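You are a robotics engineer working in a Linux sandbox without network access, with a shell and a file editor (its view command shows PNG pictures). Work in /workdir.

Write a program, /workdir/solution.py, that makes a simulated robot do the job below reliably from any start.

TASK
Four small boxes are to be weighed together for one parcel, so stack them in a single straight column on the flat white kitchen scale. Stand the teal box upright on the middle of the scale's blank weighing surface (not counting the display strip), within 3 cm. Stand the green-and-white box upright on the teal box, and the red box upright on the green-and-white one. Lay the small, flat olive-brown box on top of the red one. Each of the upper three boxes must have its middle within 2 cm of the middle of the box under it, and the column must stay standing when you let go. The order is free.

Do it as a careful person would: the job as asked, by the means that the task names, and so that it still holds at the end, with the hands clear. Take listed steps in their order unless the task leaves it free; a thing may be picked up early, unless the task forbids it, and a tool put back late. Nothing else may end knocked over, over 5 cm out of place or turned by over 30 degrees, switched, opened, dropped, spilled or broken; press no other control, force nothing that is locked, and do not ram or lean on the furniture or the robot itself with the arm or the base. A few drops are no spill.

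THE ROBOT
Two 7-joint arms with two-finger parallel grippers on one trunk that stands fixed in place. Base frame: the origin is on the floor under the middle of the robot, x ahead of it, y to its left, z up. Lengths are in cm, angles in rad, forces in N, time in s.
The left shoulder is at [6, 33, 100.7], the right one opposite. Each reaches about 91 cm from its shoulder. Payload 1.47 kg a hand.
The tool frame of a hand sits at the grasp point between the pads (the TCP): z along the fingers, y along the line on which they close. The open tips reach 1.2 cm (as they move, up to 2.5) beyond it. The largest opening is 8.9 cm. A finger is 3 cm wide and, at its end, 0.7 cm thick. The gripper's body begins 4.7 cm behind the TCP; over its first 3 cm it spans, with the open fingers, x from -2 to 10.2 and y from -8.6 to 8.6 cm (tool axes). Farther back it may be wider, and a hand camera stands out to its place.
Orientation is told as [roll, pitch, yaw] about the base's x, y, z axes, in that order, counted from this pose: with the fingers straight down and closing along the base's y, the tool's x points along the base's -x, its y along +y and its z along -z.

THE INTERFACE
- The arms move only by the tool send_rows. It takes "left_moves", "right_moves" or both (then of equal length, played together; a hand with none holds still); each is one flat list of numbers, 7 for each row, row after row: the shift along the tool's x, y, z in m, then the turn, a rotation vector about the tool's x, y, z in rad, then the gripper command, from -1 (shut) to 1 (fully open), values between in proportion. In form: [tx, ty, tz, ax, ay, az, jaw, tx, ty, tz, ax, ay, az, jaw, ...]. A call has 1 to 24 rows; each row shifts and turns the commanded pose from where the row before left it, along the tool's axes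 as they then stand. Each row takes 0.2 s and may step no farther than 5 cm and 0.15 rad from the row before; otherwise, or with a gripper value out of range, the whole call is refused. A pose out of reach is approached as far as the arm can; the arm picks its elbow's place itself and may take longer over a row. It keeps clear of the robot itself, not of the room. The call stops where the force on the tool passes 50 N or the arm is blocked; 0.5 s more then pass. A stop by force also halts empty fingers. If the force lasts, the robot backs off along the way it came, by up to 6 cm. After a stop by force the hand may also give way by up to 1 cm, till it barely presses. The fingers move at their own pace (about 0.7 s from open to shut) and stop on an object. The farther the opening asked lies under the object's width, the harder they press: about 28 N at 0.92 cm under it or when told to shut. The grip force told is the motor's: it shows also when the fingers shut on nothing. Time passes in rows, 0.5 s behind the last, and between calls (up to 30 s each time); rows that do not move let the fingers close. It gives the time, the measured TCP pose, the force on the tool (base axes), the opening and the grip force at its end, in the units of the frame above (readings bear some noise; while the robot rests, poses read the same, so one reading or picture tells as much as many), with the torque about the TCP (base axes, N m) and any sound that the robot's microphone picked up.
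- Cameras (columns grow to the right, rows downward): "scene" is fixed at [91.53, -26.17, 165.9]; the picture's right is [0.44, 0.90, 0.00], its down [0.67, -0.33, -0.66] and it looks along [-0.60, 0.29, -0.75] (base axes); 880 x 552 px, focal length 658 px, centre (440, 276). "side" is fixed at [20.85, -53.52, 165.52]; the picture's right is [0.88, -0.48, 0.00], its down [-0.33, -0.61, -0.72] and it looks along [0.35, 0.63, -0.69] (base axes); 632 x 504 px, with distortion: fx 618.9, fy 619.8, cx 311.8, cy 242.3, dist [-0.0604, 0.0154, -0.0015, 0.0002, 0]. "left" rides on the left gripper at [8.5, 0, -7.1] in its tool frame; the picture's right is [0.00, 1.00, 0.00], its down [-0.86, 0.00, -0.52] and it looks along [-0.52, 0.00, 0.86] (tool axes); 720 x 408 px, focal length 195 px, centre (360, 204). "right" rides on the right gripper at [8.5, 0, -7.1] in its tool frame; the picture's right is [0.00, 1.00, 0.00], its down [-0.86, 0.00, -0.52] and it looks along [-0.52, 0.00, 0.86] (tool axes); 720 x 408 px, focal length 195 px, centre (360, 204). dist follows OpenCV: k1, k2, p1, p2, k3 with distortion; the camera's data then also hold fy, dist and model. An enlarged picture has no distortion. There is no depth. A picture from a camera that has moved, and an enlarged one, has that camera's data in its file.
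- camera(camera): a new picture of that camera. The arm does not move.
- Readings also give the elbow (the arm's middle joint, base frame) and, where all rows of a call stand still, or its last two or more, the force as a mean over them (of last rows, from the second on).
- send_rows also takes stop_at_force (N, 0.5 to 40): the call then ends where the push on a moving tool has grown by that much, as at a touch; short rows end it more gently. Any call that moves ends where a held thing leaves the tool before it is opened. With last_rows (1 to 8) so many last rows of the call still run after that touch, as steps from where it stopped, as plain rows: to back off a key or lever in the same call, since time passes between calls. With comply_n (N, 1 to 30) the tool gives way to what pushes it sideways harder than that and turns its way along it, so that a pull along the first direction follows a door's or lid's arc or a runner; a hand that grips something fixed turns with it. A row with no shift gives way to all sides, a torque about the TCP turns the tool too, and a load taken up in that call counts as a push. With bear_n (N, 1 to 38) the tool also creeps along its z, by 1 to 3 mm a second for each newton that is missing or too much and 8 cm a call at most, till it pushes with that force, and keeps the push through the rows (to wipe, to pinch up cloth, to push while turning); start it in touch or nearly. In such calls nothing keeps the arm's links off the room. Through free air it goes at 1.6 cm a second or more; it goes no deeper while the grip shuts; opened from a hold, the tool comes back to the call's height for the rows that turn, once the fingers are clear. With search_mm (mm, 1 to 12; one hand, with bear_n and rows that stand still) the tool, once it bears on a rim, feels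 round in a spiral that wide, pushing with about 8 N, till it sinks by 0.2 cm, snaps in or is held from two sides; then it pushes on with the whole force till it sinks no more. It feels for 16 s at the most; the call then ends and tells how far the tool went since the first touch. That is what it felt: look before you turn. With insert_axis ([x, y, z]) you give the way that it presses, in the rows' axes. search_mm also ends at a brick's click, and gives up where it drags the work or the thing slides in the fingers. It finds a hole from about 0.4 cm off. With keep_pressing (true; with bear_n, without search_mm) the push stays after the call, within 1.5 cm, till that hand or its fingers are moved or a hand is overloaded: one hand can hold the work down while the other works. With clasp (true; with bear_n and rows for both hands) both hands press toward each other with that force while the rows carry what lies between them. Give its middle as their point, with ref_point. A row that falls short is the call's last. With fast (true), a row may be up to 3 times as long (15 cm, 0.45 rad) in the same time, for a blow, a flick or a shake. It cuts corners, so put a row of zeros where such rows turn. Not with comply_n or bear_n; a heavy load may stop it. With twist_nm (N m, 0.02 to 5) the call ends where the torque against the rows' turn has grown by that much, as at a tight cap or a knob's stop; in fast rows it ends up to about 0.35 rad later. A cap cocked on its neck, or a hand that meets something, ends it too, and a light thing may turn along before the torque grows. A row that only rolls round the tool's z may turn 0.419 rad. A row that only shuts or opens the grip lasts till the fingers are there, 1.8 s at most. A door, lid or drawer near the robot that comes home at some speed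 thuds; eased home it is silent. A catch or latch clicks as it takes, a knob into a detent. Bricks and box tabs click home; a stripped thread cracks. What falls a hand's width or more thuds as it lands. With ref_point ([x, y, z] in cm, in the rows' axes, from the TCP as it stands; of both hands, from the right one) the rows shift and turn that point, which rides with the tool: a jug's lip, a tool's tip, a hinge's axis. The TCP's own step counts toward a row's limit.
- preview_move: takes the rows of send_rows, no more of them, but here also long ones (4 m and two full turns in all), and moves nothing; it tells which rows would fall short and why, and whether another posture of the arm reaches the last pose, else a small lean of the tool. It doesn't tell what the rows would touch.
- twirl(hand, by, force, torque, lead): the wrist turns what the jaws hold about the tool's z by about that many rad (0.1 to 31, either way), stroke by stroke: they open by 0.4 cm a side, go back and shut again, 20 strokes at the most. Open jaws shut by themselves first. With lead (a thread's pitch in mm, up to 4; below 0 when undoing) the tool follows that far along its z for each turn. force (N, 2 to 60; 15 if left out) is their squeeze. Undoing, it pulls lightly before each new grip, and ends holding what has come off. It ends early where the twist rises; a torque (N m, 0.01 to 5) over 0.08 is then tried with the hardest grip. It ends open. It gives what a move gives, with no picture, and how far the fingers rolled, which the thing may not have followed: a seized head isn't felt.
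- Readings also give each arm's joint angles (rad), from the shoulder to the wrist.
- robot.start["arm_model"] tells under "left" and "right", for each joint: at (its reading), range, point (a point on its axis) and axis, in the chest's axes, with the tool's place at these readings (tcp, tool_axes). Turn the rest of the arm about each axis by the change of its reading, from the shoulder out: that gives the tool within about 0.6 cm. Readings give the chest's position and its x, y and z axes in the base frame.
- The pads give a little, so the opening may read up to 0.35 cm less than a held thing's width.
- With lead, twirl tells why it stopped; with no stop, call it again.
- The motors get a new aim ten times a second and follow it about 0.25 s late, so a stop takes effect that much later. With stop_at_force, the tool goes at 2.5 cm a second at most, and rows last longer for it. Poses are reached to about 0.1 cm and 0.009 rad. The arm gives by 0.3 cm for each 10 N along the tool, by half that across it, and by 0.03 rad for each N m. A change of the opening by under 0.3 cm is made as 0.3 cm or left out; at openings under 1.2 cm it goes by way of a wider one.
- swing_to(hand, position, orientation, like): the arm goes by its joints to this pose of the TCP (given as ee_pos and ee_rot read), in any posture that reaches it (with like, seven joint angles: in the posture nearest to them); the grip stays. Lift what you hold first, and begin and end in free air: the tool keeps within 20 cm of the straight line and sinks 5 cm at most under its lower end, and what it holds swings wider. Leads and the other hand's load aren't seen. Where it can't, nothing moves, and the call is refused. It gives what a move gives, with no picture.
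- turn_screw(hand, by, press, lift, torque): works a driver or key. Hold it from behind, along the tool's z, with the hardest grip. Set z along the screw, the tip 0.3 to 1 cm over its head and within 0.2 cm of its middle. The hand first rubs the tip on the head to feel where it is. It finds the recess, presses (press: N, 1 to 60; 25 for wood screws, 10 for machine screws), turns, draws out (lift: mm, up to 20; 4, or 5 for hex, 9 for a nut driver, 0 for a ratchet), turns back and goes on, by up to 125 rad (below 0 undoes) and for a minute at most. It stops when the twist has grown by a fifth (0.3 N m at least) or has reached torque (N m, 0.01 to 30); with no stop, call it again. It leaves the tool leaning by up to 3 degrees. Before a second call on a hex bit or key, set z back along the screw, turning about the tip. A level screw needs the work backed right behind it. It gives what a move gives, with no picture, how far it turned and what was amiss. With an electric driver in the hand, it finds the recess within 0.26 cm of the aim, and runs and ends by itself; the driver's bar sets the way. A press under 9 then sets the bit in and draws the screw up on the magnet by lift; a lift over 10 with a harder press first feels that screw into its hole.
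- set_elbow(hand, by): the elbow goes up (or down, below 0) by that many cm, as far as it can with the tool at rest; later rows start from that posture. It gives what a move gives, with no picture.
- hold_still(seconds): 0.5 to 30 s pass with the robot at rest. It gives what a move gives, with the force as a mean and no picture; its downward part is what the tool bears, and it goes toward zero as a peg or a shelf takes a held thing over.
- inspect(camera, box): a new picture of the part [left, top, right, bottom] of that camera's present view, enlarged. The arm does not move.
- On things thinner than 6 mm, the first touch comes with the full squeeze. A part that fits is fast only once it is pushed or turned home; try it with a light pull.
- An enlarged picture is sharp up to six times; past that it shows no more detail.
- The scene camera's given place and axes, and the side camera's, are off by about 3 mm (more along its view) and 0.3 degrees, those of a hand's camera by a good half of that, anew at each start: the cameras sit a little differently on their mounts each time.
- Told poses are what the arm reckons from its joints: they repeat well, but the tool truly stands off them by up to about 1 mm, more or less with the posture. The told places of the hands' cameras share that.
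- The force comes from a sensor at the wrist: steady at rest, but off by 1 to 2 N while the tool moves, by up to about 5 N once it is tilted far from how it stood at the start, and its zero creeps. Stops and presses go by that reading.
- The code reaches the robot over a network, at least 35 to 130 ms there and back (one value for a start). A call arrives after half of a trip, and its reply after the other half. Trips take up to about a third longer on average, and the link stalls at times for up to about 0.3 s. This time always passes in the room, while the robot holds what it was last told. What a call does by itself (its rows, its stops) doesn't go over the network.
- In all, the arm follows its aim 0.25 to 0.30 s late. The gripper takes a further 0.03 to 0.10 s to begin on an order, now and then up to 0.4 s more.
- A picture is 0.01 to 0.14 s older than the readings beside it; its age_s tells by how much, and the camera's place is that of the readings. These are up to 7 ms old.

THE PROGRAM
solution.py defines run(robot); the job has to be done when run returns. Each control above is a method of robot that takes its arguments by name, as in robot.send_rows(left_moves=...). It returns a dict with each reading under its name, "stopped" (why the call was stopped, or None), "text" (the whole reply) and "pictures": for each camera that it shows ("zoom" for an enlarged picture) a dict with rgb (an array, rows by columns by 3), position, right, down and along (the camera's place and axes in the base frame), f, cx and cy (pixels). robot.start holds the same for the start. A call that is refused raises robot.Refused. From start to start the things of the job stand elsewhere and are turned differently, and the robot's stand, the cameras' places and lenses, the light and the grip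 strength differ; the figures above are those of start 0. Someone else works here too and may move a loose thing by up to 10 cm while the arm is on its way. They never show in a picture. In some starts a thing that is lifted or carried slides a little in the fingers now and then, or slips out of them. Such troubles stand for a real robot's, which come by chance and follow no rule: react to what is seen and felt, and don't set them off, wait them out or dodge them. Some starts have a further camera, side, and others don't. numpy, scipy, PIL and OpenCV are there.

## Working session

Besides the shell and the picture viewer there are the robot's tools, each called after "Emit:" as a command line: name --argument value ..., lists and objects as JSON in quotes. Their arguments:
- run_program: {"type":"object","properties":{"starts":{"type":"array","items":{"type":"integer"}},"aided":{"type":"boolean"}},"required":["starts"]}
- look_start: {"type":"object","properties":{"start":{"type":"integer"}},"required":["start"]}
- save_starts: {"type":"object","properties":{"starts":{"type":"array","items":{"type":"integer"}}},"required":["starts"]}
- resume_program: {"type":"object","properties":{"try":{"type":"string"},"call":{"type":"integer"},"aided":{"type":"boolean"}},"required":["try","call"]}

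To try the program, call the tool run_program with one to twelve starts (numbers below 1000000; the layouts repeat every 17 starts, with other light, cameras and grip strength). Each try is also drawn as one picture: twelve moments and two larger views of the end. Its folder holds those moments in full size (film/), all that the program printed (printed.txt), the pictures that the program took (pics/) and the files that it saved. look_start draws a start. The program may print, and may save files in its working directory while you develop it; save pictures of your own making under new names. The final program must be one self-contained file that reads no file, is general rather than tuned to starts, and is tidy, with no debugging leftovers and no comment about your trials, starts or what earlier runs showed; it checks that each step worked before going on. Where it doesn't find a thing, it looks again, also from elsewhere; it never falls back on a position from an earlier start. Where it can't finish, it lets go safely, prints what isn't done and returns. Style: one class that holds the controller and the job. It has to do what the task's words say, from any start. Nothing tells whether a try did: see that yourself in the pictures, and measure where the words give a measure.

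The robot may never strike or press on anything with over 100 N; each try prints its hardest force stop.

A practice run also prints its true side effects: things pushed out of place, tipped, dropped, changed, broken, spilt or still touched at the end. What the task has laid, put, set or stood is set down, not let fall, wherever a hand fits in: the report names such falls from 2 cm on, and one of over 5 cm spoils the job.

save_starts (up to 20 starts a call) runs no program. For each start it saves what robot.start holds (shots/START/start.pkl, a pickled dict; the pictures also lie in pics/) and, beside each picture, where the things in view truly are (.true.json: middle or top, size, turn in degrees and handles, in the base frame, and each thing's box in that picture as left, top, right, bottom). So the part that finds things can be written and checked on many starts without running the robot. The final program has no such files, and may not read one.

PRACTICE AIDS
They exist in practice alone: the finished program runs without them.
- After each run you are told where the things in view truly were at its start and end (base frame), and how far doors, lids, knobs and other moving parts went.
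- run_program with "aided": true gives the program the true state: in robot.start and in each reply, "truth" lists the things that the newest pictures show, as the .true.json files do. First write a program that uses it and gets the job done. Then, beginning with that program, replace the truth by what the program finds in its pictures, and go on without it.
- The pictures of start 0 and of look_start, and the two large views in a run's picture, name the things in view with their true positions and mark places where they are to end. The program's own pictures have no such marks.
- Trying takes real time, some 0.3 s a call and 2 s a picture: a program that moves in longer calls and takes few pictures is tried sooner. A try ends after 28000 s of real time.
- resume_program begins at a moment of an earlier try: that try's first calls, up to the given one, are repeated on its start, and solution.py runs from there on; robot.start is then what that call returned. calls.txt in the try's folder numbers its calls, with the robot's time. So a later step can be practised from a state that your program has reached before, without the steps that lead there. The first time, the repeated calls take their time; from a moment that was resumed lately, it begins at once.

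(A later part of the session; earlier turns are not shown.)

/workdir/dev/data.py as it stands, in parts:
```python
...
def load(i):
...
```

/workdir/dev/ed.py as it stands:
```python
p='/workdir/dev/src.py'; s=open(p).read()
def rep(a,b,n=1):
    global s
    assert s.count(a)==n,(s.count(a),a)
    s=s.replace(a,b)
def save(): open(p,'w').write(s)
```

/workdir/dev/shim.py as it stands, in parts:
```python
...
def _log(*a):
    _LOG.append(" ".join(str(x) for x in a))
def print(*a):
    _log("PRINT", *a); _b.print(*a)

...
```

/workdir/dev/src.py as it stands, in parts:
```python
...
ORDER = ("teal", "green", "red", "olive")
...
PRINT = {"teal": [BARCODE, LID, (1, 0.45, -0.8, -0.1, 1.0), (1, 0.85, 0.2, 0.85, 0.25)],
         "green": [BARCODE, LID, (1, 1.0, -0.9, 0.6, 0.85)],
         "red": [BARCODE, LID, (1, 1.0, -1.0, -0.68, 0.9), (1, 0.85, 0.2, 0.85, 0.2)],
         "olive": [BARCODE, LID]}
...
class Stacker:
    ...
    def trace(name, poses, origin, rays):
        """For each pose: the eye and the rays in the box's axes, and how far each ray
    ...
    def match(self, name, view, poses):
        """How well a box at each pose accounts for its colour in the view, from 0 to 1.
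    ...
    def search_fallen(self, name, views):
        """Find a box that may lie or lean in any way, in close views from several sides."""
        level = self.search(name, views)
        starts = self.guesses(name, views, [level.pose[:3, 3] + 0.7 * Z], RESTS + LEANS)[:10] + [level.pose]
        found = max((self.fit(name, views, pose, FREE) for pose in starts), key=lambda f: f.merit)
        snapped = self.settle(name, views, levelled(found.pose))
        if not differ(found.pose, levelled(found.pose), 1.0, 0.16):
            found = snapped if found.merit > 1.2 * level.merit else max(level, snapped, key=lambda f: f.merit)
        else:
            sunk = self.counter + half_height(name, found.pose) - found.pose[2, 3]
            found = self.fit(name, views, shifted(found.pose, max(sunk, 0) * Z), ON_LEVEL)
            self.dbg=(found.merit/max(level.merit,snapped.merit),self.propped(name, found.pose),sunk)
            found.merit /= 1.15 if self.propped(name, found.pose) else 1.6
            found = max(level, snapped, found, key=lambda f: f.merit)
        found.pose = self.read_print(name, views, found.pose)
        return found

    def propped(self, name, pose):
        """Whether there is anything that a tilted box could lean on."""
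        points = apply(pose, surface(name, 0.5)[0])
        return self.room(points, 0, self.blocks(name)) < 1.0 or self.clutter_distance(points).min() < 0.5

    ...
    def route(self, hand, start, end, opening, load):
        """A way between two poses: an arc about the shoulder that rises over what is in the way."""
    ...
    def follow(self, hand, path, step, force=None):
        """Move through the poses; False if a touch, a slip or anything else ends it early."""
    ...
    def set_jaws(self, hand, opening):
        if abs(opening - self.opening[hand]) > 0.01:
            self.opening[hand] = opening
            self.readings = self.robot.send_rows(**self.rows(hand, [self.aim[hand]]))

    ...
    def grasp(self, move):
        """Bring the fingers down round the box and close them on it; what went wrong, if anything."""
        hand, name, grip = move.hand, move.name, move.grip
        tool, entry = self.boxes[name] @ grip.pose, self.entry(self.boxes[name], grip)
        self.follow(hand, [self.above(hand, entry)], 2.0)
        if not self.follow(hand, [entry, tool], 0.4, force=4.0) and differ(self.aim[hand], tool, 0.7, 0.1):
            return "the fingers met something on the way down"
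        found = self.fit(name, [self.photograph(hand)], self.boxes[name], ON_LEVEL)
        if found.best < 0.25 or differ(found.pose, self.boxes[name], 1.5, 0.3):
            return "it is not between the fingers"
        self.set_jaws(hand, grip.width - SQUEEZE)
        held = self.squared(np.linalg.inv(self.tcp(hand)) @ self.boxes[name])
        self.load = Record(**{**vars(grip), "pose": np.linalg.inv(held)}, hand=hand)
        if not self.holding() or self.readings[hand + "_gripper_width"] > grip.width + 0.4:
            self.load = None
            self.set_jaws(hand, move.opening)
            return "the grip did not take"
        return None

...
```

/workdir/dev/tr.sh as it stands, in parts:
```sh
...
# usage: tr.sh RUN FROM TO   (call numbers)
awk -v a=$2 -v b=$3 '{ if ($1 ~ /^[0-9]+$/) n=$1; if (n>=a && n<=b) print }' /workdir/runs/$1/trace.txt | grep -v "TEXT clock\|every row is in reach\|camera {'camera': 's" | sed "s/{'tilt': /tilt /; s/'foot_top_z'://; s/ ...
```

```bash
cd /workdir; python3 - <<'E'
import sys; sys.path.insert(0,'dev')
from ed import *
rep('''            self.dbg=(found.merit/max(level.merit,snapped.merit),self.propped(name, found.pose),sunk)
''','')
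rep("found.merit /= 1.15 if","found.merit /= 1.2 if")
save()
import glob,re,collections
W=collections.Counter()
for f in glob.glob('runs/01[01]_*/trace.txt'):
    L=open(f).read().split('\n')
    for a,b in zip(L,L[1:]):
        m=re.match(r'\d+ send_rows \w+ 1 \{\}.*\] ([\d.]+) ([\d.]+) ',re.sub(r'q\[.*','',b))
        if m and ' camera ' in a and float(m[2])>5: W[round(float(m[1]),1)]+=1
print(sorted(W.items()))
E
cat dev/collect.py | head -70
```

```text
[(2.9, 26), (3.0, 16), (3.9, 15), (4.4, 11), (4.5, 2), (4.8, 2), (6.8, 2)]

# ---- data collection: drop boxes at random, photograph them
CAMERA = np.array([8.5, 0, -7.1]); SIGHT = np.array([-0.52, 0, 0.86])
SQUEEZE = 0.9
class _Collect(_Dev):
    def viewpoints(self, place):
        found = []
        for hand, heading, lean, distance in itertools.product(HANDS, np.radians(range(0, 360, 45)), (0, 0.5), (22, 32)):
            toward = unit((place - self.arms[hand].shoulder) * [1, 1, 0])
            rotation = turn(np.cross(toward, Z), lean) @ turn(Z, heading) @ CAMERA_AHEAD
            tool = self.above(hand, make_pose(rotation, place - rotation @ (CAMERA + distance * SIGHT)), FULL_OPENING)
            eye = apply(tool, CAMERA)
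            cost = self.strain(hand, tool[None])[0] + lean + np.linalg.norm(eye - place) / 20
            if np.isfinite(cost): found.append(Record(hand=hand, tool=tool, eye=eye, cost=cost))
        return sorted(found, key=lambda f: f.cost)
    def true_place(self, name):
        key = {'teal': 'jar', 'green': 'jelly', 'red': 'jelly', 'olive': 'tooth'}[name]
        c = [np.array(x['centre']) for x in self.robot.truth if x['name'].startswith(key)]
        return min(c, key=lambda p: np.linalg.norm(p - self.boxes[name][:3, 3])) if c else self.boxes[name][:3, 3]
    def build(self):
        rng = np.random.default_rng(int(abs(self.robot.start['pictures']['scene']['position'][0]) * 1000))
        views = [self.digest(picture) for picture in self.robot.start["pictures"].values()]
        self.take_in(views); self.map_clutter(views)
        self.footholds = [pose[:2, 3] for pose in self.boxes.values()]
        s = self.scale[:3, 3]
        spots = [s + [rng.uniform(-3, 5), rng.uniform(7, 10), 0], s + [rng.uniform(-2, 2), rng.uniform(-3, 0), 0], s + [rng.uniform(-2, 6), rng.uniform(15, 22), 0], s + [rng.uniform(0, 8), rng.uniform(10, 20), 0]]
        for name, spot in zip(rng.permutation(ORDER), spots):
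            name = str(name)
            ok = False
            for pick in self.pickups(name, self.boxes, (0, 12, 24, 32, 40))[:3]:
                self.park(self.other(pick.hand))
                ok = self.take(pick)
                if ok: break
            if not ok: continue
            h = pick.hand
            self.follow(h, [self.above(h, self.aim[h], load=self.load)], 2.0)
            for _ in range(40):
                tool = make_pose(turn(Z, rng.uniform(-3.2, 3.2)) @ turn(X, rng.uniform(-0.9, 0.9)) @ turn(Y, rng.uniform(-1.0, 0.6)) @ CAMERA_AHEAD, spot)
                tool = shifted(self.above(h, tool, load=self.load), rng.uniform(0, 4) * Z)
                if self.strain(h, tool[None])[0] < 1 and self.holding() and self.travel(h, tool): break
            self.boxes[name] = make_pose(np.eye(3), np.r_[self.aim[h][:2, 3], 96]); self.load = None
            self.set_jaws(h, 8.9); self.robot.hold_still(seconds=1.0)
            self.follow(h, [shifted(self.aim[h], 3 * Z)], 2.0)
            self.photograph(h); self.boxes[name][:3, 3] = self.true_place(name)
        for h in HANDS: self.park(h)
        _log("DATA")
        for c in self.fixed_cameras: self.photograph(c)
        for name in ORDER:
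            place = self.true_place(name); self.boxes[name][:3, 3] = place
            for c in self.fixed_cameras: self.photograph(c, place); self.robot.replies[-1][4]['target'] = name
        for name in ORDER:
            place = self.boxes[name][:3, 3]; eyes = []
            for v in self.viewpoints(place):
                if len(eyes) < 2 and all(unit(v.eye - place) @ unit(e - place) < 0.8 for e in eyes):
                    self.park(self.other(v.hand)); self.set_jaws(v.hand, 8.9)
                    if self.travel(v.hand, v.tool):
                        self.photograph(v.hand); self.robot.replies[-1][4]['target'] = name; eyes.append(v.eye)
_Dev = _Collect
```

```bash
cd /workdir; python3 - <<'E'
import sys; sys.path.insert(0,'dev')
from ed import *
rep("> grip.width + 0.4:","> grip.width + 0.25:")
save()
E
cat > dev/stress.py <<'E'

# ---- practice of the recovery: the fingers are opened on the way
class _Stress(_Dev):
    def get_bearings(self):
        self.rng = np.random.default_rng(int(abs(self.robot.start['pictures']['scene']['position'][0]) * 1000))
        self.to_drop = [str(self.rng.choice(ORDER, p=[.15, .25, .35, .25]))]
        super().get_bearings()
    def travel(self, hand, end):
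        if not (self.load and self.load.hand == hand and self.load.name in self.to_drop):
            return super().travel(hand, end)
        self.to_drop.remove(self.load.name)
        path = self.route(hand, self.aim[hand], end, self.opening[hand], self.load)[0]
        left = self.rng.uniform(1.5, 9)
        path = [p for p in path if np.linalg.norm(p[:2, 3] - end[:2, 3]) > left] or path[:1]
        self.follow(hand, path, 2.0)
        shut = self.opening[hand]
        _log("PRINT forced drop of", self.load.name, "%.1f from the column" % left)
        self.set_jaws(hand, self.load.width + 0.8); self.robot.hold_still(seconds=0.5); self.set_jaws(hand, shut)
        return False
_Dev = _Stress
E
cat dev/src.py dev/shim.py dev/stress.py > solution.py; python3 -m py_compile solution.py
cat > dev/sum.sh <<'E'
#!/bin/sh
for d in /workdir/runs/$1_start*; do echo "== $(basename $d)"; grep "MOVE \|PRINT\|WRONG\|Traceback\|REFUSED\|swing_to" $d/trace.txt | sed 's/ w \([0-9.]*\) d \([0-9.]*\) open.* cost/ w\1 d\2 c/; s/ cpu.*//; s/  MOVE //; s/up\[.*yaw/yaw/' | cut -c1-${2:-130} | uniq; done
E
```

```text
(no output)
```

Emit:
run_program --starts '[200,201,202,203,204,205,206,207]' --aided true

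```text
start 200: the program ran to its end; ended at 498 s after 279 calls; force stops 0; side effects: none; picture: runs/012_start200/film.png
truly, at the start (base frame, cm): jar lid box middle [54.5, 2.6, 95.7], turned -90.0 degrees; kitchen scale pan top [55.2, -14.0, 93.8], turned 90.0 degrees; jelly powder box middle [71.5, 6.6, 95.5], turned -90.0 degrees; jelly powder box middle [66.6, 23.6, 95.5], turned 0.0 degrees; toothpick box middle [45.2, 22.3, 93.2], turned -90.0 degrees; kitchen scale middle [57.0, -14.0, 92.9], turned 90.0 degrees; kitchen scale tare button middle [65.6, -8.5, 93.9], slid to -0.0 (shut 0.0, open 0.2); chilled dough ball middle [60.0, 37.0, 95.2], turned -90.0 degrees
truly, at the end (base frame, cm): jar lid box middle [55.2, -14.2, 97.5], turned 150.0 degrees; kitchen scale pan top [55.2, -14.0, 93.8], turned 90.0 degrees; jelly powder box middle [55.3, -14.1, 104.8], turned 150.0 degrees; jelly powder box middle [54.9, -14.0, 111.8], turned -30.0 degrees; toothpick box middle [54.8, -13.9, 116.5], turned 150.0 degrees; teaspoon middle [50.0, 65.0, 92.3], turned -20.0 degrees; dinner bun middle [54.2, 93.9, 94.5]; chilled dough ball middle [60.0, 50.0, 95.2], turned -90.0 degrees; dinner bun middle [53.8, 103.9, 94.3]; baking sheet middle [60.0, 99.0, 93.0], turned 0.0 degrees; dinner bun middle [66.0, 94.5, 94.2]; pastry board middle [60.0, 43.0, 92.8], turned -88.0 degrees; chilled dough ball middle [62.0, 43.5, 95.2], turned -90.0 degrees
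truly, parts that move: kitchen scale tare button slides from 0 (shut) to 2 (open) mm: -0 at the start, -0 to -0 on the way, -0 at the end
The teal box or the column is not as it was last seen; planning again.
The green box has slipped out of the fingers.
Done: the four boxes stand in one column on the scale.
clock 497.8 calls 279

start 201: the program ran to its end; ended at 467 s after 274 calls; force stops 0; side effects: none; picture: runs/012_start201/film.png
truly, at the start (base frame, cm): jar lid box middle [38.7, -1.9, 95.7], turned -90.0 degrees; kitchen scale pan top [50.2, -19.0, 93.8], turned 90.0 degrees; jelly powder box middle [55.5, -0.9, 95.5], turned -90.0 degrees; jelly powder box middle [64.4, 13.5, 95.5], turned 0.0 degrees; toothpick box middle [38.0, 23.8, 93.2], turned -90.0 degrees; chilled dough ball middle [55.0, 32.0, 95.2], turned -90.0 degrees; stirring spoon middle [43.5, 36.0, 160.3], turned 170.0 degrees; chilled dough ball middle [57.0, 38.5, 95.2], turned -90.0 degrees; pastry board middle [55.0, 38.0, 92.8], turned -88.0 degrees; kitchen scale middle [52.0, -19.0, 92.9], turned 90.0 degrees; chilled dough ball middle [55.0, 45.0, 95.2], turned -90.0 degrees
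truly, at the end (base frame, cm): jar lid box middle [50.1, -18.6, 97.5], turned 180.0 degrees; kitchen scale pan top [50.2, -19.0, 93.8], turned 90.0 degrees; jelly powder box middle [50.0, -18.9, 104.8], turned -180.0 degrees; jelly powder box middle [49.8, -18.9, 111.8], turned 1.0 degrees; toothpick box middle [50.0, -18.9, 116.5], turned -180.0 degrees; teaspoon middle [45.0, 60.0, 92.3], turned -20.0 degrees; dinner bun middle [49.2, 88.9, 94.5]; dinner bun middle [48.8, 98.9, 94.3]; baking sheet middle [55.0, 94.0, 93.0], turned 0.0 degrees; dinner bun middle [61.0, 89.5, 94.2]; chilled dough ball middle [55.0, 45.0, 95.2], turned -90.0 degrees; dinner bun middle [60.9, 99.1, 94.4]; pastry board middle [55.0, 38.0, 92.8], turned -88.0 degrees; chilled dough ball middle [57.0, 38.5, 95.2], turned -90.0 degrees
truly, parts that move: kitchen scale tare button slides from 0 (shut) to 2 (open) mm: -0 at the start, -0 to -0 on the way, -0 at the end
The teal box or the column is not as it was last seen; planning again.
The red box has slipped out of the fingers.
Done: the four boxes stand in one column on the scale.
clock 466.7 calls 274

start 202: the program ran to its end; ended at 533 s after 317 calls; force stops 0; side effects: none; picture: runs/012_start202/film.png
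truly, at the start (base frame, cm): jar lid box middle [42.7, -20.0, 95.7], turned -90.0 degrees; kitchen scale pan top [55.2, -19.0, 93.8], turned 90.0 degrees; jelly powder box middle [61.3, -3.0, 95.5], turned -90.0 degrees; jelly powder box middle [63.3, 11.5, 95.5], turned 0.0 degrees; toothpick box middle [42.6, 14.2, 93.2], turned -90.0 degrees; kitchen scale middle [57.0, -19.0, 92.9], turned 90.0 degrees; kitchen scale tare button middle [65.6, -13.5, 93.9], slid to -0.0 (shut 0.0, open 0.2); chilled dough ball middle [60.0, 32.0, 95.2], turned -90.0 degrees; chilled dough ball middle [62.0, 38.5, 95.2], turned -90.0 degrees
truly, at the end (base frame, cm): jar lid box middle [55.1, -19.3, 97.5], turned 180.0 degrees; kitchen scale pan top [55.2, -19.0, 93.8], turned 90.0 degrees; jelly powder box middle [55.2, -19.3, 104.8], turned -180.0 degrees; jelly powder box middle [55.1, -19.3, 111.8], turned 0.0 degrees; toothpick box middle [55.4, -19.2, 116.5], turned 180.0 degrees; teaspoon middle [50.0, 60.0, 92.3], turned -20.0 degrees; dinner bun middle [54.2, 88.9, 94.5]; dinner bun middle [53.8, 98.9, 94.3]; baking sheet middle [60.0, 94.0, 93.0], turned 0.0 degrees; dinner bun middle [66.0, 89.5, 94.2]; chilled dough ball middle [60.0, 45.0, 95.2], turned -90.0 degrees; dinner bun middle [65.9, 99.1, 94.4]
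truly, parts that move: kitchen scale tare button slides from 0 (shut) to 2 (open) mm: -0 at the start, -0 to -0 on the way, -0 at the end
The red box has slipped out of the fingers.
Leaving the red box for another look: it is not between the fingers.
The teal box or the column is not as it was last seen; planning again.
Done: the four boxes stand in one column on the scale.
clock 532.7 calls 317

start 203: the program ran to its end; ended at 263 s after 147 calls; force stops 0; side effects: none; picture: runs/012_start203/film.png
truly, at the start (base frame, cm): jar lid box middle [43.3, 10.3, 95.7], turned -90.0 degrees; kitchen scale pan top [50.2, -14.0, 93.8], turned 90.0 degrees; jelly powder box middle [53.1, 1.8, 95.5], turned -90.0 degrees; jelly powder box middle [61.6, 15.8, 95.5], turned 0.0 degrees; toothpick box middle [38.5, 24.0, 93.2], turned -90.0 degrees; kitchen scale middle [52.0, -14.0, 92.9], turned 90.0 degrees; kitchen scale tare button middle [60.6, -8.5, 93.9], slid to -0.0 (shut 0.0, open 0.2); chilled dough ball middle [55.0, 37.0, 95.2], turned -90.0 degrees; chilled dough ball middle [57.0, 43.5, 95.2], turned -90.0 degrees; pastry board middle [55.0, 43.0, 92.8], turned -88.0 degrees; chilled dough ball middle [55.0, 50.0, 95.2], turned -90.0 degrees
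truly, at the end (base frame, cm): jar lid box middle [50.6, -14.3, 97.5], turned 150.0 degrees; jelly powder box middle [50.7, -14.3, 104.8], turned 150.0 degrees; jelly powder box middle [50.4, -14.1, 111.8], turned -30.0 degrees; toothpick box middle [50.3, -14.2, 116.5], turned 150.0 degrees; teaspoon middle [45.0, 65.0, 92.3], turned -20.0 degrees; dinner bun middle [49.1, 93.9, 94.5]; chilled dough ball middle [55.0, 50.0, 95.2], turned -90.0 degrees; dinner bun middle [48.8, 103.9, 94.3]; baking sheet middle [55.0, 99.0, 93.0], turned 0.0 degrees; dinner bun middle [61.0, 94.5, 94.2]; pastry board middle [55.0, 43.0, 92.8], turned -88.0 degrees; chilled dough ball middle [57.0, 43.5, 95.2], turned -90.0 degrees; chilled dough ball middle [55.0, 37.0, 95.2], turned -90.0 degrees; dinner bun middle [60.9, 104.1, 94.4]
truly, parts that move: kitchen scale tare button slides from 0 (shut) to 2 (open) mm: -0 at the start, -0 to -0 on the way, -0 at the end
The teal box has slipped out of the fingers.
Done: the four boxes stand in one column on the scale.
clock 262.1 calls 147

start 204: the program ran to its end; ended at 541 s after 337 calls; force stops 0; side effects: jellybox2 was dropped, not set down; picture: runs/012_start204/film.png
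truly, at the start (base frame, cm): jar lid box middle [55.4, -3.8, 95.7], turned -90.0 degrees; kitchen scale pan top [50.2, -19.0, 93.8], turned 90.0 degrees; jelly powder box middle [61.1, 8.4, 95.5], turned -90.0 degrees; jelly powder box middle [47.9, 16.0, 95.5], turned 0.0 degrees; toothpick box middle [49.0, 9.1, 93.2], turned -90.0 degrees; chilled dough ball middle [55.0, 32.0, 95.2], turned -90.0 degrees; kitchen scale middle [52.0, -19.0, 92.9], turned 90.0 degrees; chilled dough ball middle [57.0, 38.5, 95.2], turned -90.0 degrees; pastry board middle [55.0, 38.0, 92.8], turned -88.0 degrees
truly, at the end (base frame, cm): jar lid box middle [50.3, -18.7, 97.5], turned 0.0 degrees; kitchen scale pan top [50.2, -19.0, 93.8], turned 90.0 degrees; jelly powder box middle [50.3, -18.6, 104.8], turned -180.0 degrees; jelly powder box middle [50.3, -18.7, 111.8], turned 0.0 degrees; toothpick box middle [50.1, -18.7, 116.5], turned 0.0 degrees; teaspoon middle [45.0, 60.0, 92.3], turned -20.0 degrees; dinner bun middle [49.2, 88.9, 94.5]; baking sheet middle [55.0, 94.0, 93.0], turned 0.0 degrees; dinner bun middle [61.0, 89.5, 94.2]; chilled dough ball middle [55.0, 45.0, 95.2], turned -90.0 degrees; pastry board middle [55.0, 38.0, 92.8], turned -88.0 degrees; chilled dough ball middle [57.0, 38.5, 95.2], turned -90.0 degrees
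truly, parts that move: kitchen scale tare button slides from 0 (shut) to 2 (open) mm: -0 at the start, -0 to -0 on the way, -0 at the end
The red box has slipped out of the fingers.
Leaving the green box for another look: it is not between the fingers.
The teal box or the column is not as it was last seen; planning again.
Leaving the teal box for another look: it is not between the fingers.
Done: the four boxes stand in one column on the scale.
clock 541.2 calls 337

start 205: the program ran to its end; ended at 706 s after 434 calls; force stops 0; side effects: none; picture: runs/012_start205/film.png
truly, at the start (base frame, cm): jar lid box middle [45.2, 11.9, 95.7], turned -90.0 degrees; kitchen scale pan top [55.2, -9.0, 93.8], turned 90.0 degrees; jelly powder box middle [67.6, 11.3, 95.5], turned -90.0 degrees; jelly powder box middle [68.1, 20.1, 95.5], turned 0.0 degrees; toothpick box middle [42.8, 43.2, 93.2], turned -90.0 degrees; kitchen scale middle [57.0, -9.0, 92.9], turned 90.0 degrees; chilled dough ball middle [60.0, 42.0, 95.2], turned -90.0 degrees
truly, at the end (base frame, cm): jar lid box middle [55.5, -9.2, 97.5], turned 149.0 degrees; kitchen scale pan top [55.2, -9.0, 93.8], turned 90.0 degrees; jelly powder box middle [55.7, -9.8, 104.8], turned -30.0 degrees; jelly powder box middle [55.6, -9.6, 111.8], turned -30.0 degrees; toothpick box middle [55.7, -9.6, 116.5], turned 151.0 degrees; teaspoon middle [50.0, 70.0, 92.3], turned -20.0 degrees; chilled dough ball middle [60.0, 55.0, 95.2], turned -90.0 degrees; pastry board middle [60.0, 48.0, 92.8], turned -88.0 degrees; chilled dough ball middle [62.0, 48.5, 95.2], turned -90.0 degrees; chilled dough ball middle [60.0, 42.0, 95.2], turned -90.0 degrees
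truly, parts that move: kitchen scale tare button slides from 0 (shut) to 2 (open) mm: -0 at the start, -0 to -0 on the way, -0 at the end
The red box has slipped out of the fingers.
Leaving the red box for another look: the grip did not take.
Leaving the red box for another look: the grip did not take.
Done: the four boxes stand in one column on the scale.
clock 705.4 calls 434

start 206: the program ran to its end; ended at 236 s after 142 calls; force stops 0; side effects: none; picture: runs/012_start206/film.png
truly, at the start (base frame, cm): jar lid box middle [43.8, 6.8, 95.7], turned -90.0 degrees; kitchen scale pan top [55.2, -14.0, 93.8], turned 90.0 degrees; jelly powder box middle [66.4, 1.9, 95.5], turned -90.0 degrees; jelly powder box middle [70.0, 17.6, 95.5], turned 0.0 degrees; toothpick box middle [45.5, 24.4, 93.2], turned -90.0 degrees; kitchen scale middle [57.0, -14.0, 92.9], turned 90.0 degrees; kitchen scale tare button middle [65.6, -8.5, 93.9], slid to -0.0 (shut 0.0, open 0.2); stirring spoon middle [48.5, 41.0, 160.3], turned 170.0 degrees
truly, at the end (base frame, cm): jar lid box middle [55.1, -14.0, 97.5], turned 149.0 degrees; jelly powder box middle [54.5, -14.3, 104.8], turned -31.0 degrees; jelly powder box middle [54.4, -14.3, 111.8], turned -31.0 degrees; toothpick box middle [54.5, -14.3, 116.5], turned 148.0 degrees; teaspoon middle [50.0, 65.0, 92.3], turned -20.0 degrees; dinner bun middle [54.2, 93.9, 94.5]; chilled dough ball middle [60.0, 50.0, 95.2], turned -90.0 degrees; dinner bun middle [53.8, 103.9, 94.3]; baking sheet middle [60.0, 99.0, 93.0], turned 0.0 degrees; dinner bun middle [66.0, 94.5, 94.2]; pastry board middle [60.0, 43.0, 92.8], turned -88.0 degrees; chilled dough ball middle [62.0, 43.5, 95.2],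 turned -90.0 degrees
truly, parts that move: kitchen scale tare button slides from 0 (shut) to 2 (open) mm: -0 at the start, -0 to -0 on the way, -0 at the end
The green box has slipped out of the fingers.
Done: the four boxes stand in one column on the scale.
clock 235.4 calls 142

start 207: the program ran to its end; ended at 374 s after 230 calls; force stops 0; side effects: none; picture: runs/012_start207/film.png
truly, at the start (base frame, cm): jar lid box middle [55.6, 2.5, 95.7], turned -90.0 degrees; kitchen scale pan top [55.2, -19.0, 93.8], turned 90.0 degrees; jelly powder box middle [68.2, 0.7, 95.5], turned -90.0 degrees; jelly powder box middle [68.3, 9.6, 95.5], turned 0.0 degrees; toothpick box middle [50.1, 17.0, 93.2], turned -90.0 degrees; kitchen scale middle [57.0, -19.0, 92.9], turned 90.0 degrees; chilled dough ball middle [60.0, 32.0, 95.2], turned -90.0 degrees; kitchen scale tare button middle [65.6, -13.5, 93.9], slid to -0.0 (shut 0.0, open 0.2); pastry board middle [60.0, 38.0, 92.8], turned -88.0 degrees; chilled dough ball middle [62.0, 38.5, 95.2], turned -90.0 degrees
truly, at the end (base frame, cm): jar lid box middle [55.4, -19.2, 97.5], turned -180.0 degrees; kitchen scale pan top [55.2, -19.0, 93.8], turned 90.0 degrees; jelly powder box middle [55.4, -20.3, 104.8], turned -180.0 degrees; jelly powder box middle [55.3, -20.3, 111.8], turned 0.0 degrees; toothpick box middle [55.3, -20.2, 116.5], turned 180.0 degrees; teaspoon middle [50.0, 60.0, 92.3], turned -20.0 degrees; dinner bun middle [54.2, 88.9, 94.5]; dinner bun middle [53.8, 98.9, 94.3]; baking sheet middle [60.0, 94.0, 93.0], turned 0.0 degrees; dinner bun middle [66.0, 89.5, 94.2]; chilled dough ball middle [60.0, 45.0, 95.2], turned -90.0 degrees
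truly, parts that move: kitchen scale tare button slides from 0 (shut) to 2 (open) mm: -0 at the start, -0 to -0 on the way, -0 at the end
The red box has slipped out of the fingers.
Done: the four boxes stand in one column on the scale.
clock 374.0 calls 230
```

```bash
cd /workdir; sh dev/sum.sh 012 140
```

```text
== 012_start200
teal right lean 12 w4.0 d4.9 c 0.1 stack [ 55.   -14.    97.53] yaw-30
PRINT The teal box or the column is not as it was last seen; planning again.
teal right lean 12 w4.0 d4.9 c 0.2 stack [ 55.33 -14.    97.53] yaw151
green left lean 32 w3.0 d5.1 c 1.9 stack [ 55.02 -13.98 104.7 ] yaw-29
PRINT forced drop of green 2.3 from the column
PRINT The green box has slipped out of the fingers.
     green [60.19 -7.1  97.26] yaw -28.0 tilt 90
teal right lean 0 w4.0 d3.5 c 2.0 counter [50.    4.   95.71] yaw-29
green left lean 45 w7.0 d2.4 c 6.5 counter [64.   4.  96.2] yaw-13
teal right lean -0 w4.0 d4.9 c 0.0 stack [ 55.33 -13.67  97.5 ] yaw-30
green left lean -25 w3.0 d5.4 c 1.9 counter [50.    4.   95.43] yaw62
green right lean -0 w3.0 d5.0 c 0.0 stack [ 54.98 -14.03 104.71] yaw-30
red left lean 32 w3.0 d5.1 c 1.8 stack [ 55.17 -14.06 111.74] yaw150
olive right lean 24 w4.5 d1.9 c 2.2 stack [ 54.81 -13.91 116.53] yaw-30
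PRINT Done: the four boxes stand in one column on the scale.
== 012_start201
teal right lean 0 w4.0 d4.9 c 1.0 stack [ 50.   -18.67  97.31] yaw-1
PRINT The teal box or the column is not as it was last seen; planning again.
teal right lean 0 w4.0 d4.9 c 0.0 stack [ 50.   -19.    97.31] yaw180
green right lean 0 w3.0 d5.0 c 0.1 stack [ 49.99 -18.59 104.69] yaw-180
red right lean 32 w3.0 d5.1 c 1.4 stack [ 49.97 -18.58 111.78] yaw-180
PRINT forced drop of red 3.2 from the column
PRINT The red box has slipped out of the fingers.
     red [ 50.83 -10.4   95.35] yaw 22.0 tilt 90
green right lean 0 w3.0 d5.0 c 0.4 counter [46.    2.   95.55] yaw180
red right lean -25 w7.0 d2.4 c 7.0 counter [60.    0.   96.35] yaw60
green right lean 0 w3.0 d5.0 c 0.0 stack [ 49.85 -18.95 104.9 ] yaw-180
red left lean -25 w3.0 d5.4 c 1.6 counter [52.   0.  95.6] yaw-128
red right lean -0 w3.0 d5.0 c 0.0 stack [ 49.77 -18.88 111.84] yaw-180
olive right lean 12 w4.5 d1.9 c 1.9 stack [ 49.74 -18.88 116.61] yaw1
PRINT Done: the four boxes stand in one column on the scale.
== 012_start202
teal right lean 12 w4.0 d4.9 c 1.4 stack [ 55.   -19.33  97.21] yaw180
green right lean 12 w3.0 d4.9 c 0.2 stack [ 55.02 -19.37 104.41] yaw-180
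red right lean 32 w3.0 d5.1 c 1.2 stack [ 54.97 -19.33 111.36] yaw-180
PRINT forced drop of red 6.1 from the column
PRINT The red box has slipped out of the fingers.
green right lean -0 w3.0 d5.0 c 0.8 counter [50.   -2.   95.13] yaw179
     teal [ 55.02 -19.37  97.2 ] yaw 178.0 tilt 0
teal right lean 40 w7.5 d4.6 c 8.9 counter [52.   8.  95.4] yaw-150
red right lean 12 w3.0 d4.9 c 3.1 counter [62.   -4.   95.14] yaw7
PRINT Leaving the red box for another look: it is not between the fingers.
red right lean -12 w3.0 d4.9 c 3.9 counter [62.   -4.   95.14] yaw151
teal right lean 12 w4.0 d4.9 c 0.1 stack [ 55.   -19.33  97.21] yaw180
PRINT The teal box or the column is not as it was last seen; planning again.
teal right lean 24 w4.0 d5.1 c 0.5 stack [ 55.   -19.33  97.21] yaw180
green right lean -0 w3.0 d5.0 c 0.0 stack [ 55.   -19.31 104.44] yaw180
red right lean 12 w3.0 d4.9 c 0.3 stack [ 54.94 -19.3  111.45] yaw-180
olive right lean 12 w4.5 d1.9 c 1.9 stack [ 55.   -19.25 116.2 ] yaw180
PRINT Done: the four boxes stand in one column on the scale.
== 012_start203
teal right lean 0 w4.0 d4.9 c 0.0 stack [ 50.67 -14.    97.24] yaw-30
PRINT forced drop of teal 8.2 from the column
PRINT The teal box has slipped out of the fingers.
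     teal [49.8  -3.06 97.25] yaw 149.0 tilt 24
     teal [49.8  -3.06 97.25] yaw 150.0 tilt 23
teal right lean -7 w7.5 d4.5 c 2.1 stack [ 50.33 -14.    97.34] yaw150
green right lean 0 w3.0 d5.0 c 0.0 stack [ 50.65 -14.25 104.59] yaw-30
red left lean 32 w3.0 d5.1 c 0.9 stack [ 50.67 -14.34 111.68] yaw150
olive right lean 12 w4.5 d1.9 c 2.0 stack [ 50.39 -14.28 116.44] yaw150
PRINT Done: the four boxes stand in one column on the scale.
== 012_start204
teal right lean 0 w4.0 d4.9 c 0.0 stack [ 50.33 -19.    97.08] yaw0
green right lean 32 w3.0 d5.1 c 1.1 stack [ 49.98 -19.09 104.32] yaw-180
red right lean 12 w3.0 d3.6 c 1.8 stack [ 49.89 -19.11 111.37] yaw-180
PRINT forced drop of red 3.3 from the column
PRINT The red box has slipped out of the fingers.
     red [ 51.07 -15.12  96.96] yaw -1.0 tilt 0
     teal [ 49.23 -19.69  97.21] yaw -180.0 tilt 0
green right lean 0 w3.0 d5.0 c 1.3 counter [52.   -2.   95.16] yaw180
PRINT Leaving the green box for another look: it is not between the fingers.
     teal [ 49.23 -19.69  97.25] yaw -180.0 tilt 0
green right lean 24 w3.0 d5.0 c 1.8 counter [52.  -2.  95.2] yaw-180
     teal [ 49.23 -19.69  97.24] yaw -180.0 tilt 0
teal right lean 12 w7.5 d4.5 c 5.0 counter [42.   -4.   95.44] yaw152
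PRINT The teal box or the column is not as it was last seen; planning again.
teal right lean 0 w7.5 d4.1 c 5.8 counter [42.   -4.   95.44] yaw-120
PRINT Leaving the teal box for another look: it is not between the fingers.
teal right lean 32 w7.5 d5.5 c 6.5 counter [42.   -4.   95.41] yaw60
red right lean 12 w3.0 d4.9 c 3.8 counter [62.   -4.   95.13] yaw29
teal right lean -0 w4.0 d4.9 c 0.0 stack [ 50.   -18.67  97.18] yaw0
green right lean -0 w3.0 d5.0 c 0.0 stack [ 50.01 -18.61 104.42] yaw-180
red right lean 12 w3.0 d4.9 c 0.1 stack [ 50.02 -18.58 111.41] yaw0
olive left lean 40 w4.5 d1.9 c 2.3 stack [ 50.07 -18.66 116.18] yaw180
PRINT Done: the four boxes stand in one column on the scale.
== 012_start205
     green [68.36 11.44 94.95] yaw -90.0 tilt 0
     red [68.51 19.93 94.95] yaw 0.0 tilt 0
teal right lean 12 w4.0 d4.9 c 0.6 stack [55.67 -9.   97.  ] yaw-30
     green [68.36 11.44 95.02] yaw -90.0 tilt 0
green left lean 24 w3.0 d5.0 c 1.1 stack [ 55.33  -8.97 104.32] yaw-30
red left lean 32 w3.0 d5.1 c 0.9 stack [ 55.59  -8.73 111.39] yaw-30
PRINT forced drop of red 7.2 from the column
PRINT The red box has slipped out of the fingers.
     red [63.1   4.79 95.13] yaw -27.0 tilt 104
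     red [63.13  4.28 94.39] yaw -27.0 tilt 104
     red [63.13  4.27 94.38] yaw -27.0 tilt 104
     teal [55.64 -9.75 97.18] yaw 150.0 tilt 0
red left lean 45 w7.0 d2.4 c 5.1 counter [52.   10.   95.88] yaw-92
PRINT Leaving the red box for another look: the grip did not take.
     red [63.12  4.23 93.33] yaw -27.0 tilt 106
     olive [ 54.22 -11.69  95.88] yaw -90.0 tilt 0
     red [63.17  3.93 93.33] yaw -27.0 tilt 106
green right lean 12 w3.0 d4.9 c 1.4 counter [50.    8.   95.33] yaw150
green right lean 12 w3.0 d4.9 c 0.2 stack [ 55.64  -9.75 104.63] yaw150
     red [63.17  3.93 93.35] yaw -27.0 tilt 106
red left lean 45 w7.0 d2.4 c 6.6 counter [52.  10.  96.1] yaw88
PRINT Leaving the red box for another look: the grip did not take.
     red [63.29  4.31 93.42] yaw -27.0 tilt 107
     olive [ 55.29 -10.02  97.47] yaw -90.0 tilt 0
     red [63.8   4.96 93.42] yaw -27.0 tilt 107
     olive [56.02 -8.83 96.5 ] yaw -90.0 tilt 0
green right lean 12 w3.0 d4.9 c 1.5 counter [50.    8.   95.42] yaw150
     red [63.8   4.96 93.4 ] yaw -27.0 tilt 107
     red [63.22  4.09 94.42] yaw -27.0 tilt 107
     red [63.22  4.09 94.42] yaw -22.0 tilt 90
green right lean 12 w3.0 d4.9 c 0.2 stack [ 55.64  -9.75 104.7 ] yaw150
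red left lean 45 w7.0 d2.4 c 5.1 counter [52.   10.   96.15] yaw162
     olive [44.1  46.11 97.75] yaw -90.0 tilt 0
red right lean -25 w3.0 d5.4 c 2.2 counter [52.   10.   95.38] yaw-142
red right lean 24 w3.0 d5.0 c 0.5 stack [ 55.69  -9.71 111.67] yaw150
olive left lean 32 w4.5 d1.9 c 2.8 stack [ 55.65  -9.68 116.43] yaw-30
PRINT Done: the four boxes stand in one column on the scale.
== 012_start206
teal right lean 0 w4.0 d4.9 c 1.0 stack [ 55.   -14.    97.36] yaw-31
green left lean 32 w3.0 d5.1 c 1.1 stack [ 55.01 -13.97 104.67] yaw-31
PRINT forced drop of green 7.0 from the column
PRINT The green box has slipped out of the fingers.
green left lean 32 w3.0 d5.1 c 1.8 stack [ 54.99 -14.27 104.88] yaw-31
red left lean 32 w3.0 d5.1 c 1.2 stack [ 54.46 -14.31 111.98] yaw149
olive right lean 24 w4.5 d1.9 c 0.8 stack [ 54.32 -14.26 116.8 ] yaw-31
PRINT Done: the four boxes stand in one column on the scale.
== 012_start207
teal right lean 12 w4.0 d4.9 c 0.1 stack [ 55.33 -19.    97.2 ] yaw0
green right lean 24 w3.0 d5.0 c 1.5 stack [ 54.98 -18.99 104.5 ] yaw0
red right lean 32 w3.0 d5.1 c 1.4 stack [ 54.9  -19.01 111.63] yaw0
PRINT forced drop of red 2.7 from the column
PRINT The red box has slipped out of the fingers.
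     teal [ 55.06 -20.1   97.41] yaw -180.0 tilt 0
green right lean 0 w3.0 d5.0 c 0.0 stack [ 55.06 -20.1  104.66] yaw1
     teal [ 55.06 -20.1   97.46] yaw -180.0 tilt 0
red left lean -25 w7.0 d2.4 c 3.8 counter [52.    0.   96.16] yaw-56
     teal [ 55.06 -20.1   97.44] yaw -180.0 tilt 0
red right lean -25 w3.0 d5.4 c 1.6 counter [52.    0.   95.39] yaw-52
     teal [ 55.06 -20.1   97.45] yaw -180.0 tilt 0
red right lean 12 w3.0 d4.9 c 0.2 stack [ 55.06 -20.22 111.7 ] yaw-0
     teal [ 55.06 -20.1   97.47] yaw -180.0 tilt 0
olive right lean 24 w4.5 d1.9 c 0.5 stack [ 55.07 -20.28 116.47] yaw-180
     teal [ 55.06 -20.1   97.45] yaw -180.0 tilt 0
PRINT Done: the four boxes stand in one column on the scale.
```

```bash
cd /workdir; sed -n '/forced drop/,$p' runs/012_start204/trace.txt | grep -v "TEXT\|preview\|'scene'\|'side'\|set_elbow" | sed "s/send_rows //; s/'stop_at_force'/F/; s/q\[.*sag[-0-9]*//; s/stopped in row//; s/(right hand): the force.*//" | cut -c1-150 | head -130
```

```text
PRINT forced drop of red 3.3 from the column
65 right 1 {} t=110.8 [ 50.54 -15.12 117.82] [ 0.    0.2  -3.14] [-0.3 -0.1 -0.1] 3.84 0.1   
66 hold_still left 0 {'seconds': 0.5} t=111.9 [ 32.01  72.02 105.76] [-0.    0.    2.54] [ 0.1  0.1 -0.2] 8.88 0.0   
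66 hold_still right 0 {'seconds': 0.5} t=111.9 [ 50.54 -15.11 117.8 ] [ 0.    0.2  -3.14] [-0.3 -0.1  0. ] 3.84 0.1   
67 right 1 {} t=113.0 [ 50.54 -15.11 117.81] [ 0.    0.2  -3.14] [-0.2  0.   0. ] 2.16 0.1   
PRINT The red box has slipped out of the fingers.
68 right 4 {} t=114.5 [ 50.58 -15.12 119.82] [ 0.    0.2  -3.14] [-0.4 -0.2 -0.3] 2.16 0.0   
69 camera {'camera': 'right'} t=None
  SEEN counter 91.66 scale [ 50.   -18.67] unseen  unsettled {'green', 'red', 'teal'} built 2
     teal [ 49.98 -19.09  97.21] up[-0.  0.  1.] yaw0
     green [ 49.89 -19.11 104.46] up[-0. -0.  1.] yaw-180
     red [ 51.07 -15.12  96.96] up[-0. -0.  1.] yaw180  WRONG true [50.2, -15.2, 97.3] yaw -1.0 tilt 0
     olive [48.82  9.24 92.91] up[0. 0. 1.] yaw90
  EXAMINE [ 51.07 -15.12  96.96]
73 right 18 {} t=121.2 [ 32.03 -72.03 105.79] [-0.   -0.   -2.54] [ 0.1 -0.2 -0.1] 2.16 0.1   
76 right 1 {} t=122.8 [ 32.01 -72.03 105.79] [-0.   -0.01 -2.54] [-0.1 -0.1 -0.1] 8.88 0.0   
78 right 18 {} t=127.5 [ 51.18 -12.13 108.8 ] [-0.   -0.   -1.57] [-0.2 -0.3 -0.2] 8.88 0.0   
79 camera {'camera': 'right'} t=None
81 right 14 {} t=131.2 [ 54.09 -15.15 111.9 ] [-0.   -0.01 -3.14] [-0.3 -0.2 -0.2] 8.88 0.2   
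82 camera {'camera': 'right'} t=None
  SEEN counter 91.66 scale [ 50. -19.] unseen  unsettled {'green', 'red', 'teal'} built 2
  EXAMINED counter 91.66 scale [ 50. -19.] unseen  unsettled  built 2
     teal [ 49.23 -19.69  97.21] up[0. 0. 1.] yaw-178  WRONG true [50.4, -19.1, 97.5] yaw -180.0 tilt 0
     green [ 49.69 -19.21 104.46] up[0. 0. 1.] yaw180
     red [ 50.08 -15.27  96.96] up[0. 0. 1.] yaw-1
  MOVE green right lean 0 w 3.0 d 5.0 open 5.6 rel 5.6 cost 1.3 counter [52.   -2.   95.16] up[0. 0. 1.] yaw180 cpu 5.5
84 right 1 {} t=144.5 [ 54.08 -15.15 111.89] [-0.   -0.01  3.14] [-0.4 -0.2 -0.1] 5.61 0.1   
86 right 4 {} t=146.2 [ 49.73 -19.29 112.36] [-0.   -0.01  3.14] [-0.2 -0.5 -0.5] 5.61 0.0   
87 camera {'camera': 'right'} t=None
  SEEN counter 91.66 scale [ 50.   -18.67] unseen  unsettled  built 2
90 right 2 {} t=149.3 [ 49.74 -19.11 112.4 ] [-0.   -0.01  3.14] [-0.3 -0.4 -0.1] 5.61 0.1   
91 right 18 {F: 4.0} t=153.5 [ 49.7  -19.12 105.57] [-0.   -0.01  3.14] [-0.3 -0.5  0. ] 5.61 0.1   
92 camera {'camera': 'right'} t=None
PRINT Leaving the green box for another look: it is not between the fingers.
93 right 8 {} t=155.8 [ 49.78 -19.12 111.07] [-0.   -0.01  3.14] [-0.1 -0.2 -0.3] 5.61 0.1   
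94 right 3 {} t=156.9 [ 49.77 -19.12 112.52] [-0.   -0.01  3.14] [-0.1 -0.2 -0.5] 5.61 0.1   
95 camera {'camera': 'right'} t=None
  SEEN counter 91.70 scale [ 50.   -18.67] unseen  unsettled {'green'} built 2
     teal [ 49.23 -19.69  97.25] up[0. 0. 1.] yaw-178  WRONG true [50.4, -19.1, 97.5] yaw -180.0 tilt 0
     green [ 49.68 -19.08 104.5 ] up[0. 0. 1.] yaw-180
     red [ 50.08 -15.27  97.  ] up[0. 0. 1.] yaw-1
     olive [48.82  9.24 92.95] up[0. 0. 1.] yaw90
  EXAMINE [ 49.68 -19.08 104.5 ]
99 right 16 {} t=163.0 [ 31.99 -72.01 105.9 ] [-0.   -0.   -2.55] [-0.2 -0.3 -0.3] 5.61 0.0   
102 right 1 {} t=164.5 [ 32.02 -71.99 105.89] [-0.   -0.   -2.55] [-0.1 -0.1 -0.3] 8.88 0.0   
104 right 17 {} t=168.8 [ 52.72 -19.04 116.42] [ 0.01 -0.    3.14] [-0.2 -0.3 -0.2] 8.88 0.1   
105 camera {'camera': 'right'} t=None
107 right 14 {} t=172.6 [ 49.74 -16.13 116.43] [-0.01 -0.   -1.57] [-0.4 -0.5 -0.3] 8.88 0.0   
108 camera {'camera': 'right'} t=None
  SEEN counter 91.70 scale [ 50. -19.] unseen  unsettled {'green'} built 2
  EXAMINED counter 91.70 scale [ 50. -19.] unseen  unsettled  built 2
     green [ 49.76 -19.18 104.5 ] up[0. 0. 1.] yaw-180
  MOVE green right lean 24 w 3.0 d 5.0 open 5.6 rel 5.6 cost 1.8 counter [52.  -2.  95.2] up[0. 0. 1.] yaw-180 cpu 5.0
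110 right 1 {} t=182.3 [ 49.75 -16.15 116.43] [-0.01 -0.   -1.57] [-0.3 -0.3 -0.2] 5.61 0.1   
112 right 14 {} t=185.8 [ 49.24 -19.25 112.85] [ 0.    0.41 -3.14] [-0.4 -0.3  0. ] 5.61 0.1   
113 camera {'camera': 'right'} t=None
  SEEN counter 91.70 scale [ 50.   -18.67] unseen  unsettled  built 2
116 right 2 {} t=188.7 [ 49.28 -19.1  112.85] [ 0.    0.41 -3.13] [-0.5 -0.3 -0.2] 5.61 0.1   
117 right 17 {F: 4.0} t=192.7 [ 49.27 -19.12 106.12] [ 0.    0.41 -3.13] [-0.6 -0.5 -0.2] 5.61 0.1   
118 camera {'camera': 'right'} t=None
119 right 1 {} t=194.5 [ 49.27 -19.13 106.15] [ 0.    0.41 -3.13] [-0.6 -0.4  0. ] 2.91 25.9   
120 right 6 {} t=196.3 [ 49.3  -19.11 111.58] [ 0.    0.41 -3.13] [-0.4 -0.2 -1.2] 2.91 25.7   
122 right 13 {} t=199.7 [ 51.51  -1.97 104.59] [-0.01  0.41 -3.14] [-0.7 -0.4 -1.3] 2.91 26.6   
123 camera {'camera': 'right'} t=None
  SEEN counter 91.69 scale [ 50.   -18.67] unseen  unsettled  built 1
     teal [ 49.23 -19.69  97.24] up[0. 0. 1.] yaw-178  WRONG true [50.4, -19.1, 97.5] yaw -180.0 tilt 0
     red [ 50.08 -15.27  96.99] up[0. 0. 1.] yaw-1
     olive [48.82  9.24 92.94] up[0. 0. 1.] yaw90
126 right 2 {} t=202.0 [ 51.5   -2.02 104.56] [-0.01  0.41 -3.14] [-0.6 -0.7 -1.3] 2.91 26.1   
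127 right 6 {F: 4.0} t=203.8 [ 51.44  -2.01 102.04] [-0.    0.41 -3.14] [-0.6 -0.4 -1. ] 2.91 26.0   
128 right 24 {F: 2.5} t=209.1 [51.49 -2.02 98.43] [-0.    0.41 -3.14] [-0.5 -0.4 -1.2] 2.91 26.4   
129 right 23 {F: 2.5} t=212.3 [51.46 -1.95 96.86] [-0.    0.41 -3.14] [-1.1 -0.4  0.2] 2.91 25.7  STOP  13 
130 right 1 {} t=213.3 [51.46 -1.96 96.85] [-0.    0.41 -3.14] [-0.6 -0.5 -0.2] 5.55 0.0   
131 right 7 {} t=215.3 [ 51.43  -1.97 103.25] [-0.    0.41 -3.14] [-0.8 -0.2 -0.5] 5.55 0.1   
132 camera {'camera': 'right'} t=None
  SEEN counter 91.69 scale [ 50.   -18.67] unseen  unsettled  built 1
     green [52.04 -1.94 95.19] up[ 0. -0.  1.] yaw-180
  MOVE teal right lean 12 w 7.5 d 4.5 open 8.9 rel 8.9 cost 5.0 counter [42.   -4.   95.44] up[0. 0. 1.] yaw152 cpu 8.6
136 right 1 {} t=227.0 [ 51.43  -1.98 103.23] [-0.    0.41 -3.14] [-0.8 -0.2 -0.4] 8.85 0.0   
138 right 14 {} t=230.6 [ 49.15 -19.95 105.18] [-0.01  0.21 -1.53] [ 0.   0.  -0.8] 8.85 0.1   
139 camera {'camera': 'right'} t=None
  MOVED teal
  SEEN counter 91.69 scale [ 50. -19.] unseen  unsettled {'teal'} built 1
     teal [ 50.22 -19.18  97.24] up[0. 0. 1.] yaw1
PRINT The teal box or the column is not as it was last seen; planning again.
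142 camera {'camera': 'right'} t=None
  SEEN counter 91.69 scale [ 50. -19.] unseen  unsettled {'teal'} built 1
  EXAMINE [ 50.22 -19.18  97.24]
146 right 15 {} t=237.8 [ 31.74 -71.98 105.99] [ 0.   -0.   -2.55] [-0.5 -0.2 -0.2] 8.85 0.0   
150 right 16 {} t=242.1 [ 53.12 -19.19 109.1 ] [ 0.   -0.    3.14] [-0.4 -0.1 -0.5] 8.85 0.0   
151 camera {'camera': 'right'} t=None
153 right 14 {} t=245.8 [ 50.1  -16.29 109.11] [ 0.   -0.   -1.57] [-0.3 -0.1 -0.5] 8.85 0.1   
154 camera {'camera': 'right'} t=None
  SEEN counter 91.69 scale [ 50. -19.] unseen  unsettled {'teal'} built 1
  EXAMINED counter 91.69 scale [ 50. -19.] unseen  unsettled  built 1
     teal [ 50.07 -19.05  97.24] up[0. 0. 1.] yaw-180
  MOVE teal right lean 0 w 7.5 d 4.1 open 8.9 rel 8.9 cost 5.8 counter [42.   -4.   95.44] up[0. 0. 1.] yaw-120 cpu 8.1
157 right 24 {} t=262.4 [ 49.94 -19.02 104.94] [0.   0.01 1.62] [-0.7  0.7 -0.2] 8.85 0.0   
158 right 1 {} t=263.2 [ 49.98 -19.12 104.92] [0.   0.   1.57] [-0.3  0.  -0.5] 8.85 0.1   
159 camera {'camera': 'right'} t=None
  SEEN counter 91.69 scale [ 50.   -18.67] unseen  unsettled  built 1
162 right 3 {} t=266.3 [ 50.22 -18.8  104.96] [0.   0.   1.58] [-0.6 -0.3 -0.5] 8.85 0.1   
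163 right 17 {F: 4.0} t=270.2 [ 50.27 -18.79  98.53] [0.   0.   1.58] [-0.4 -0.1 -0.2] 8.85 0.0   
164 camera {'camera': 'right'} t=None
PRINT Leaving the teal box for another look: it is not between the fingers.
165 right 7 {} t=272.3 [ 50.25 -18.8  103.16] [0.   0.   1.58] [-0.1 -0.1 -0.5] 8.85 0.1   
166 right 4 {} t=273.7 [ 50.24 -18.77 104.93] [0.   0.   1.58] [-0.3  0.1 -0.4] 8.85 0.0   
167 camera {'camera': 'right'} t=None
  SEEN counter 91.66 scale [ 50.   -18.67] unseen  unsettled {'teal'} built 1
     teal [ 50.34 -18.72  97.21] up[0. 0. 1.] yaw-179
     green [52.04 -1.94 95.16] up[ 0. -0.  1.] yaw-180
     red [ 50.08 -15.27  96.96] up[0. 0. 1.] yaw-1
     olive [48.82  9.24 92.91] up[0. 0. 1.] yaw90
  EXAMINE [ 50.34 -18.72  97.21]
171 right 19 {} t=280.1 [ 31.76 -72.02 105.97] [ 0.    0.   -2.55] [-0.3 -0.2 -0.5] 8.85 0.0   
175 right 16 {} t=284.4 [ 53.28 -18.68 109.05] [0.01 0.   3.14] [-0.4 -0.2 -0.5] 8.85 0.1   
176 camera {'camera': 'right'} t=None
178 right 14 {} t=288.1 [ 50.33 -15.8  109.06] [ 0.   -0.01 -1.57] [-0.4 -0.3 -0.7] 8.85 0.0   
179 camera {'camera': 'right'} t=None
  SEEN counter 91.66 scale [ 50. -19.] unseen  unsettled {'teal'} built 1
  EXAMINED counter 91.66 scale [ 50. -19.] unseen  unsettled  built 1
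     teal [ 50.08 -19.05  97.21] up[0. 0. 1.] yaw-180
  MOVE teal right lean 32 w 7.5 d 5.5 open 8.9 rel 8.9 cost 6.5 counter [42.   -4.   95.41] up[0. 0. 1.] yaw60 cpu 8.0
182 right 6 {} t=301.0 [ 50.08 -19.55 105.5 ] [ 0.    0.56 -1.57] [-0.4  0.4 -0.2] 8.85 0.0   
183 camera {'camera': 'right'} t=None
  SEEN counter 91.66 scale [ 50. -19.] unseen  unsettled  built 1
186 right 2 {} t=303.8 [ 50.17 -19.43 105.48] [ 0.    0.56 -1.56] [-0.4  0.1 -0.5] 8.85 0.1   
187 right 20 {F: 4.0} t=308.4 [ 50.18 -19.43  97.68] [ 0.    0.56 -1.56] [-0.2  0.2 -0.2] 8.85 0.2   
188 camera {'camera': 'right'} t=None
189 right 1 {} t=309.9 [ 50.24 -19.48  97.95] [ 0.    0.56 -1.55] [-0.1 -0.6  2.6] 7.35 20.5   
```

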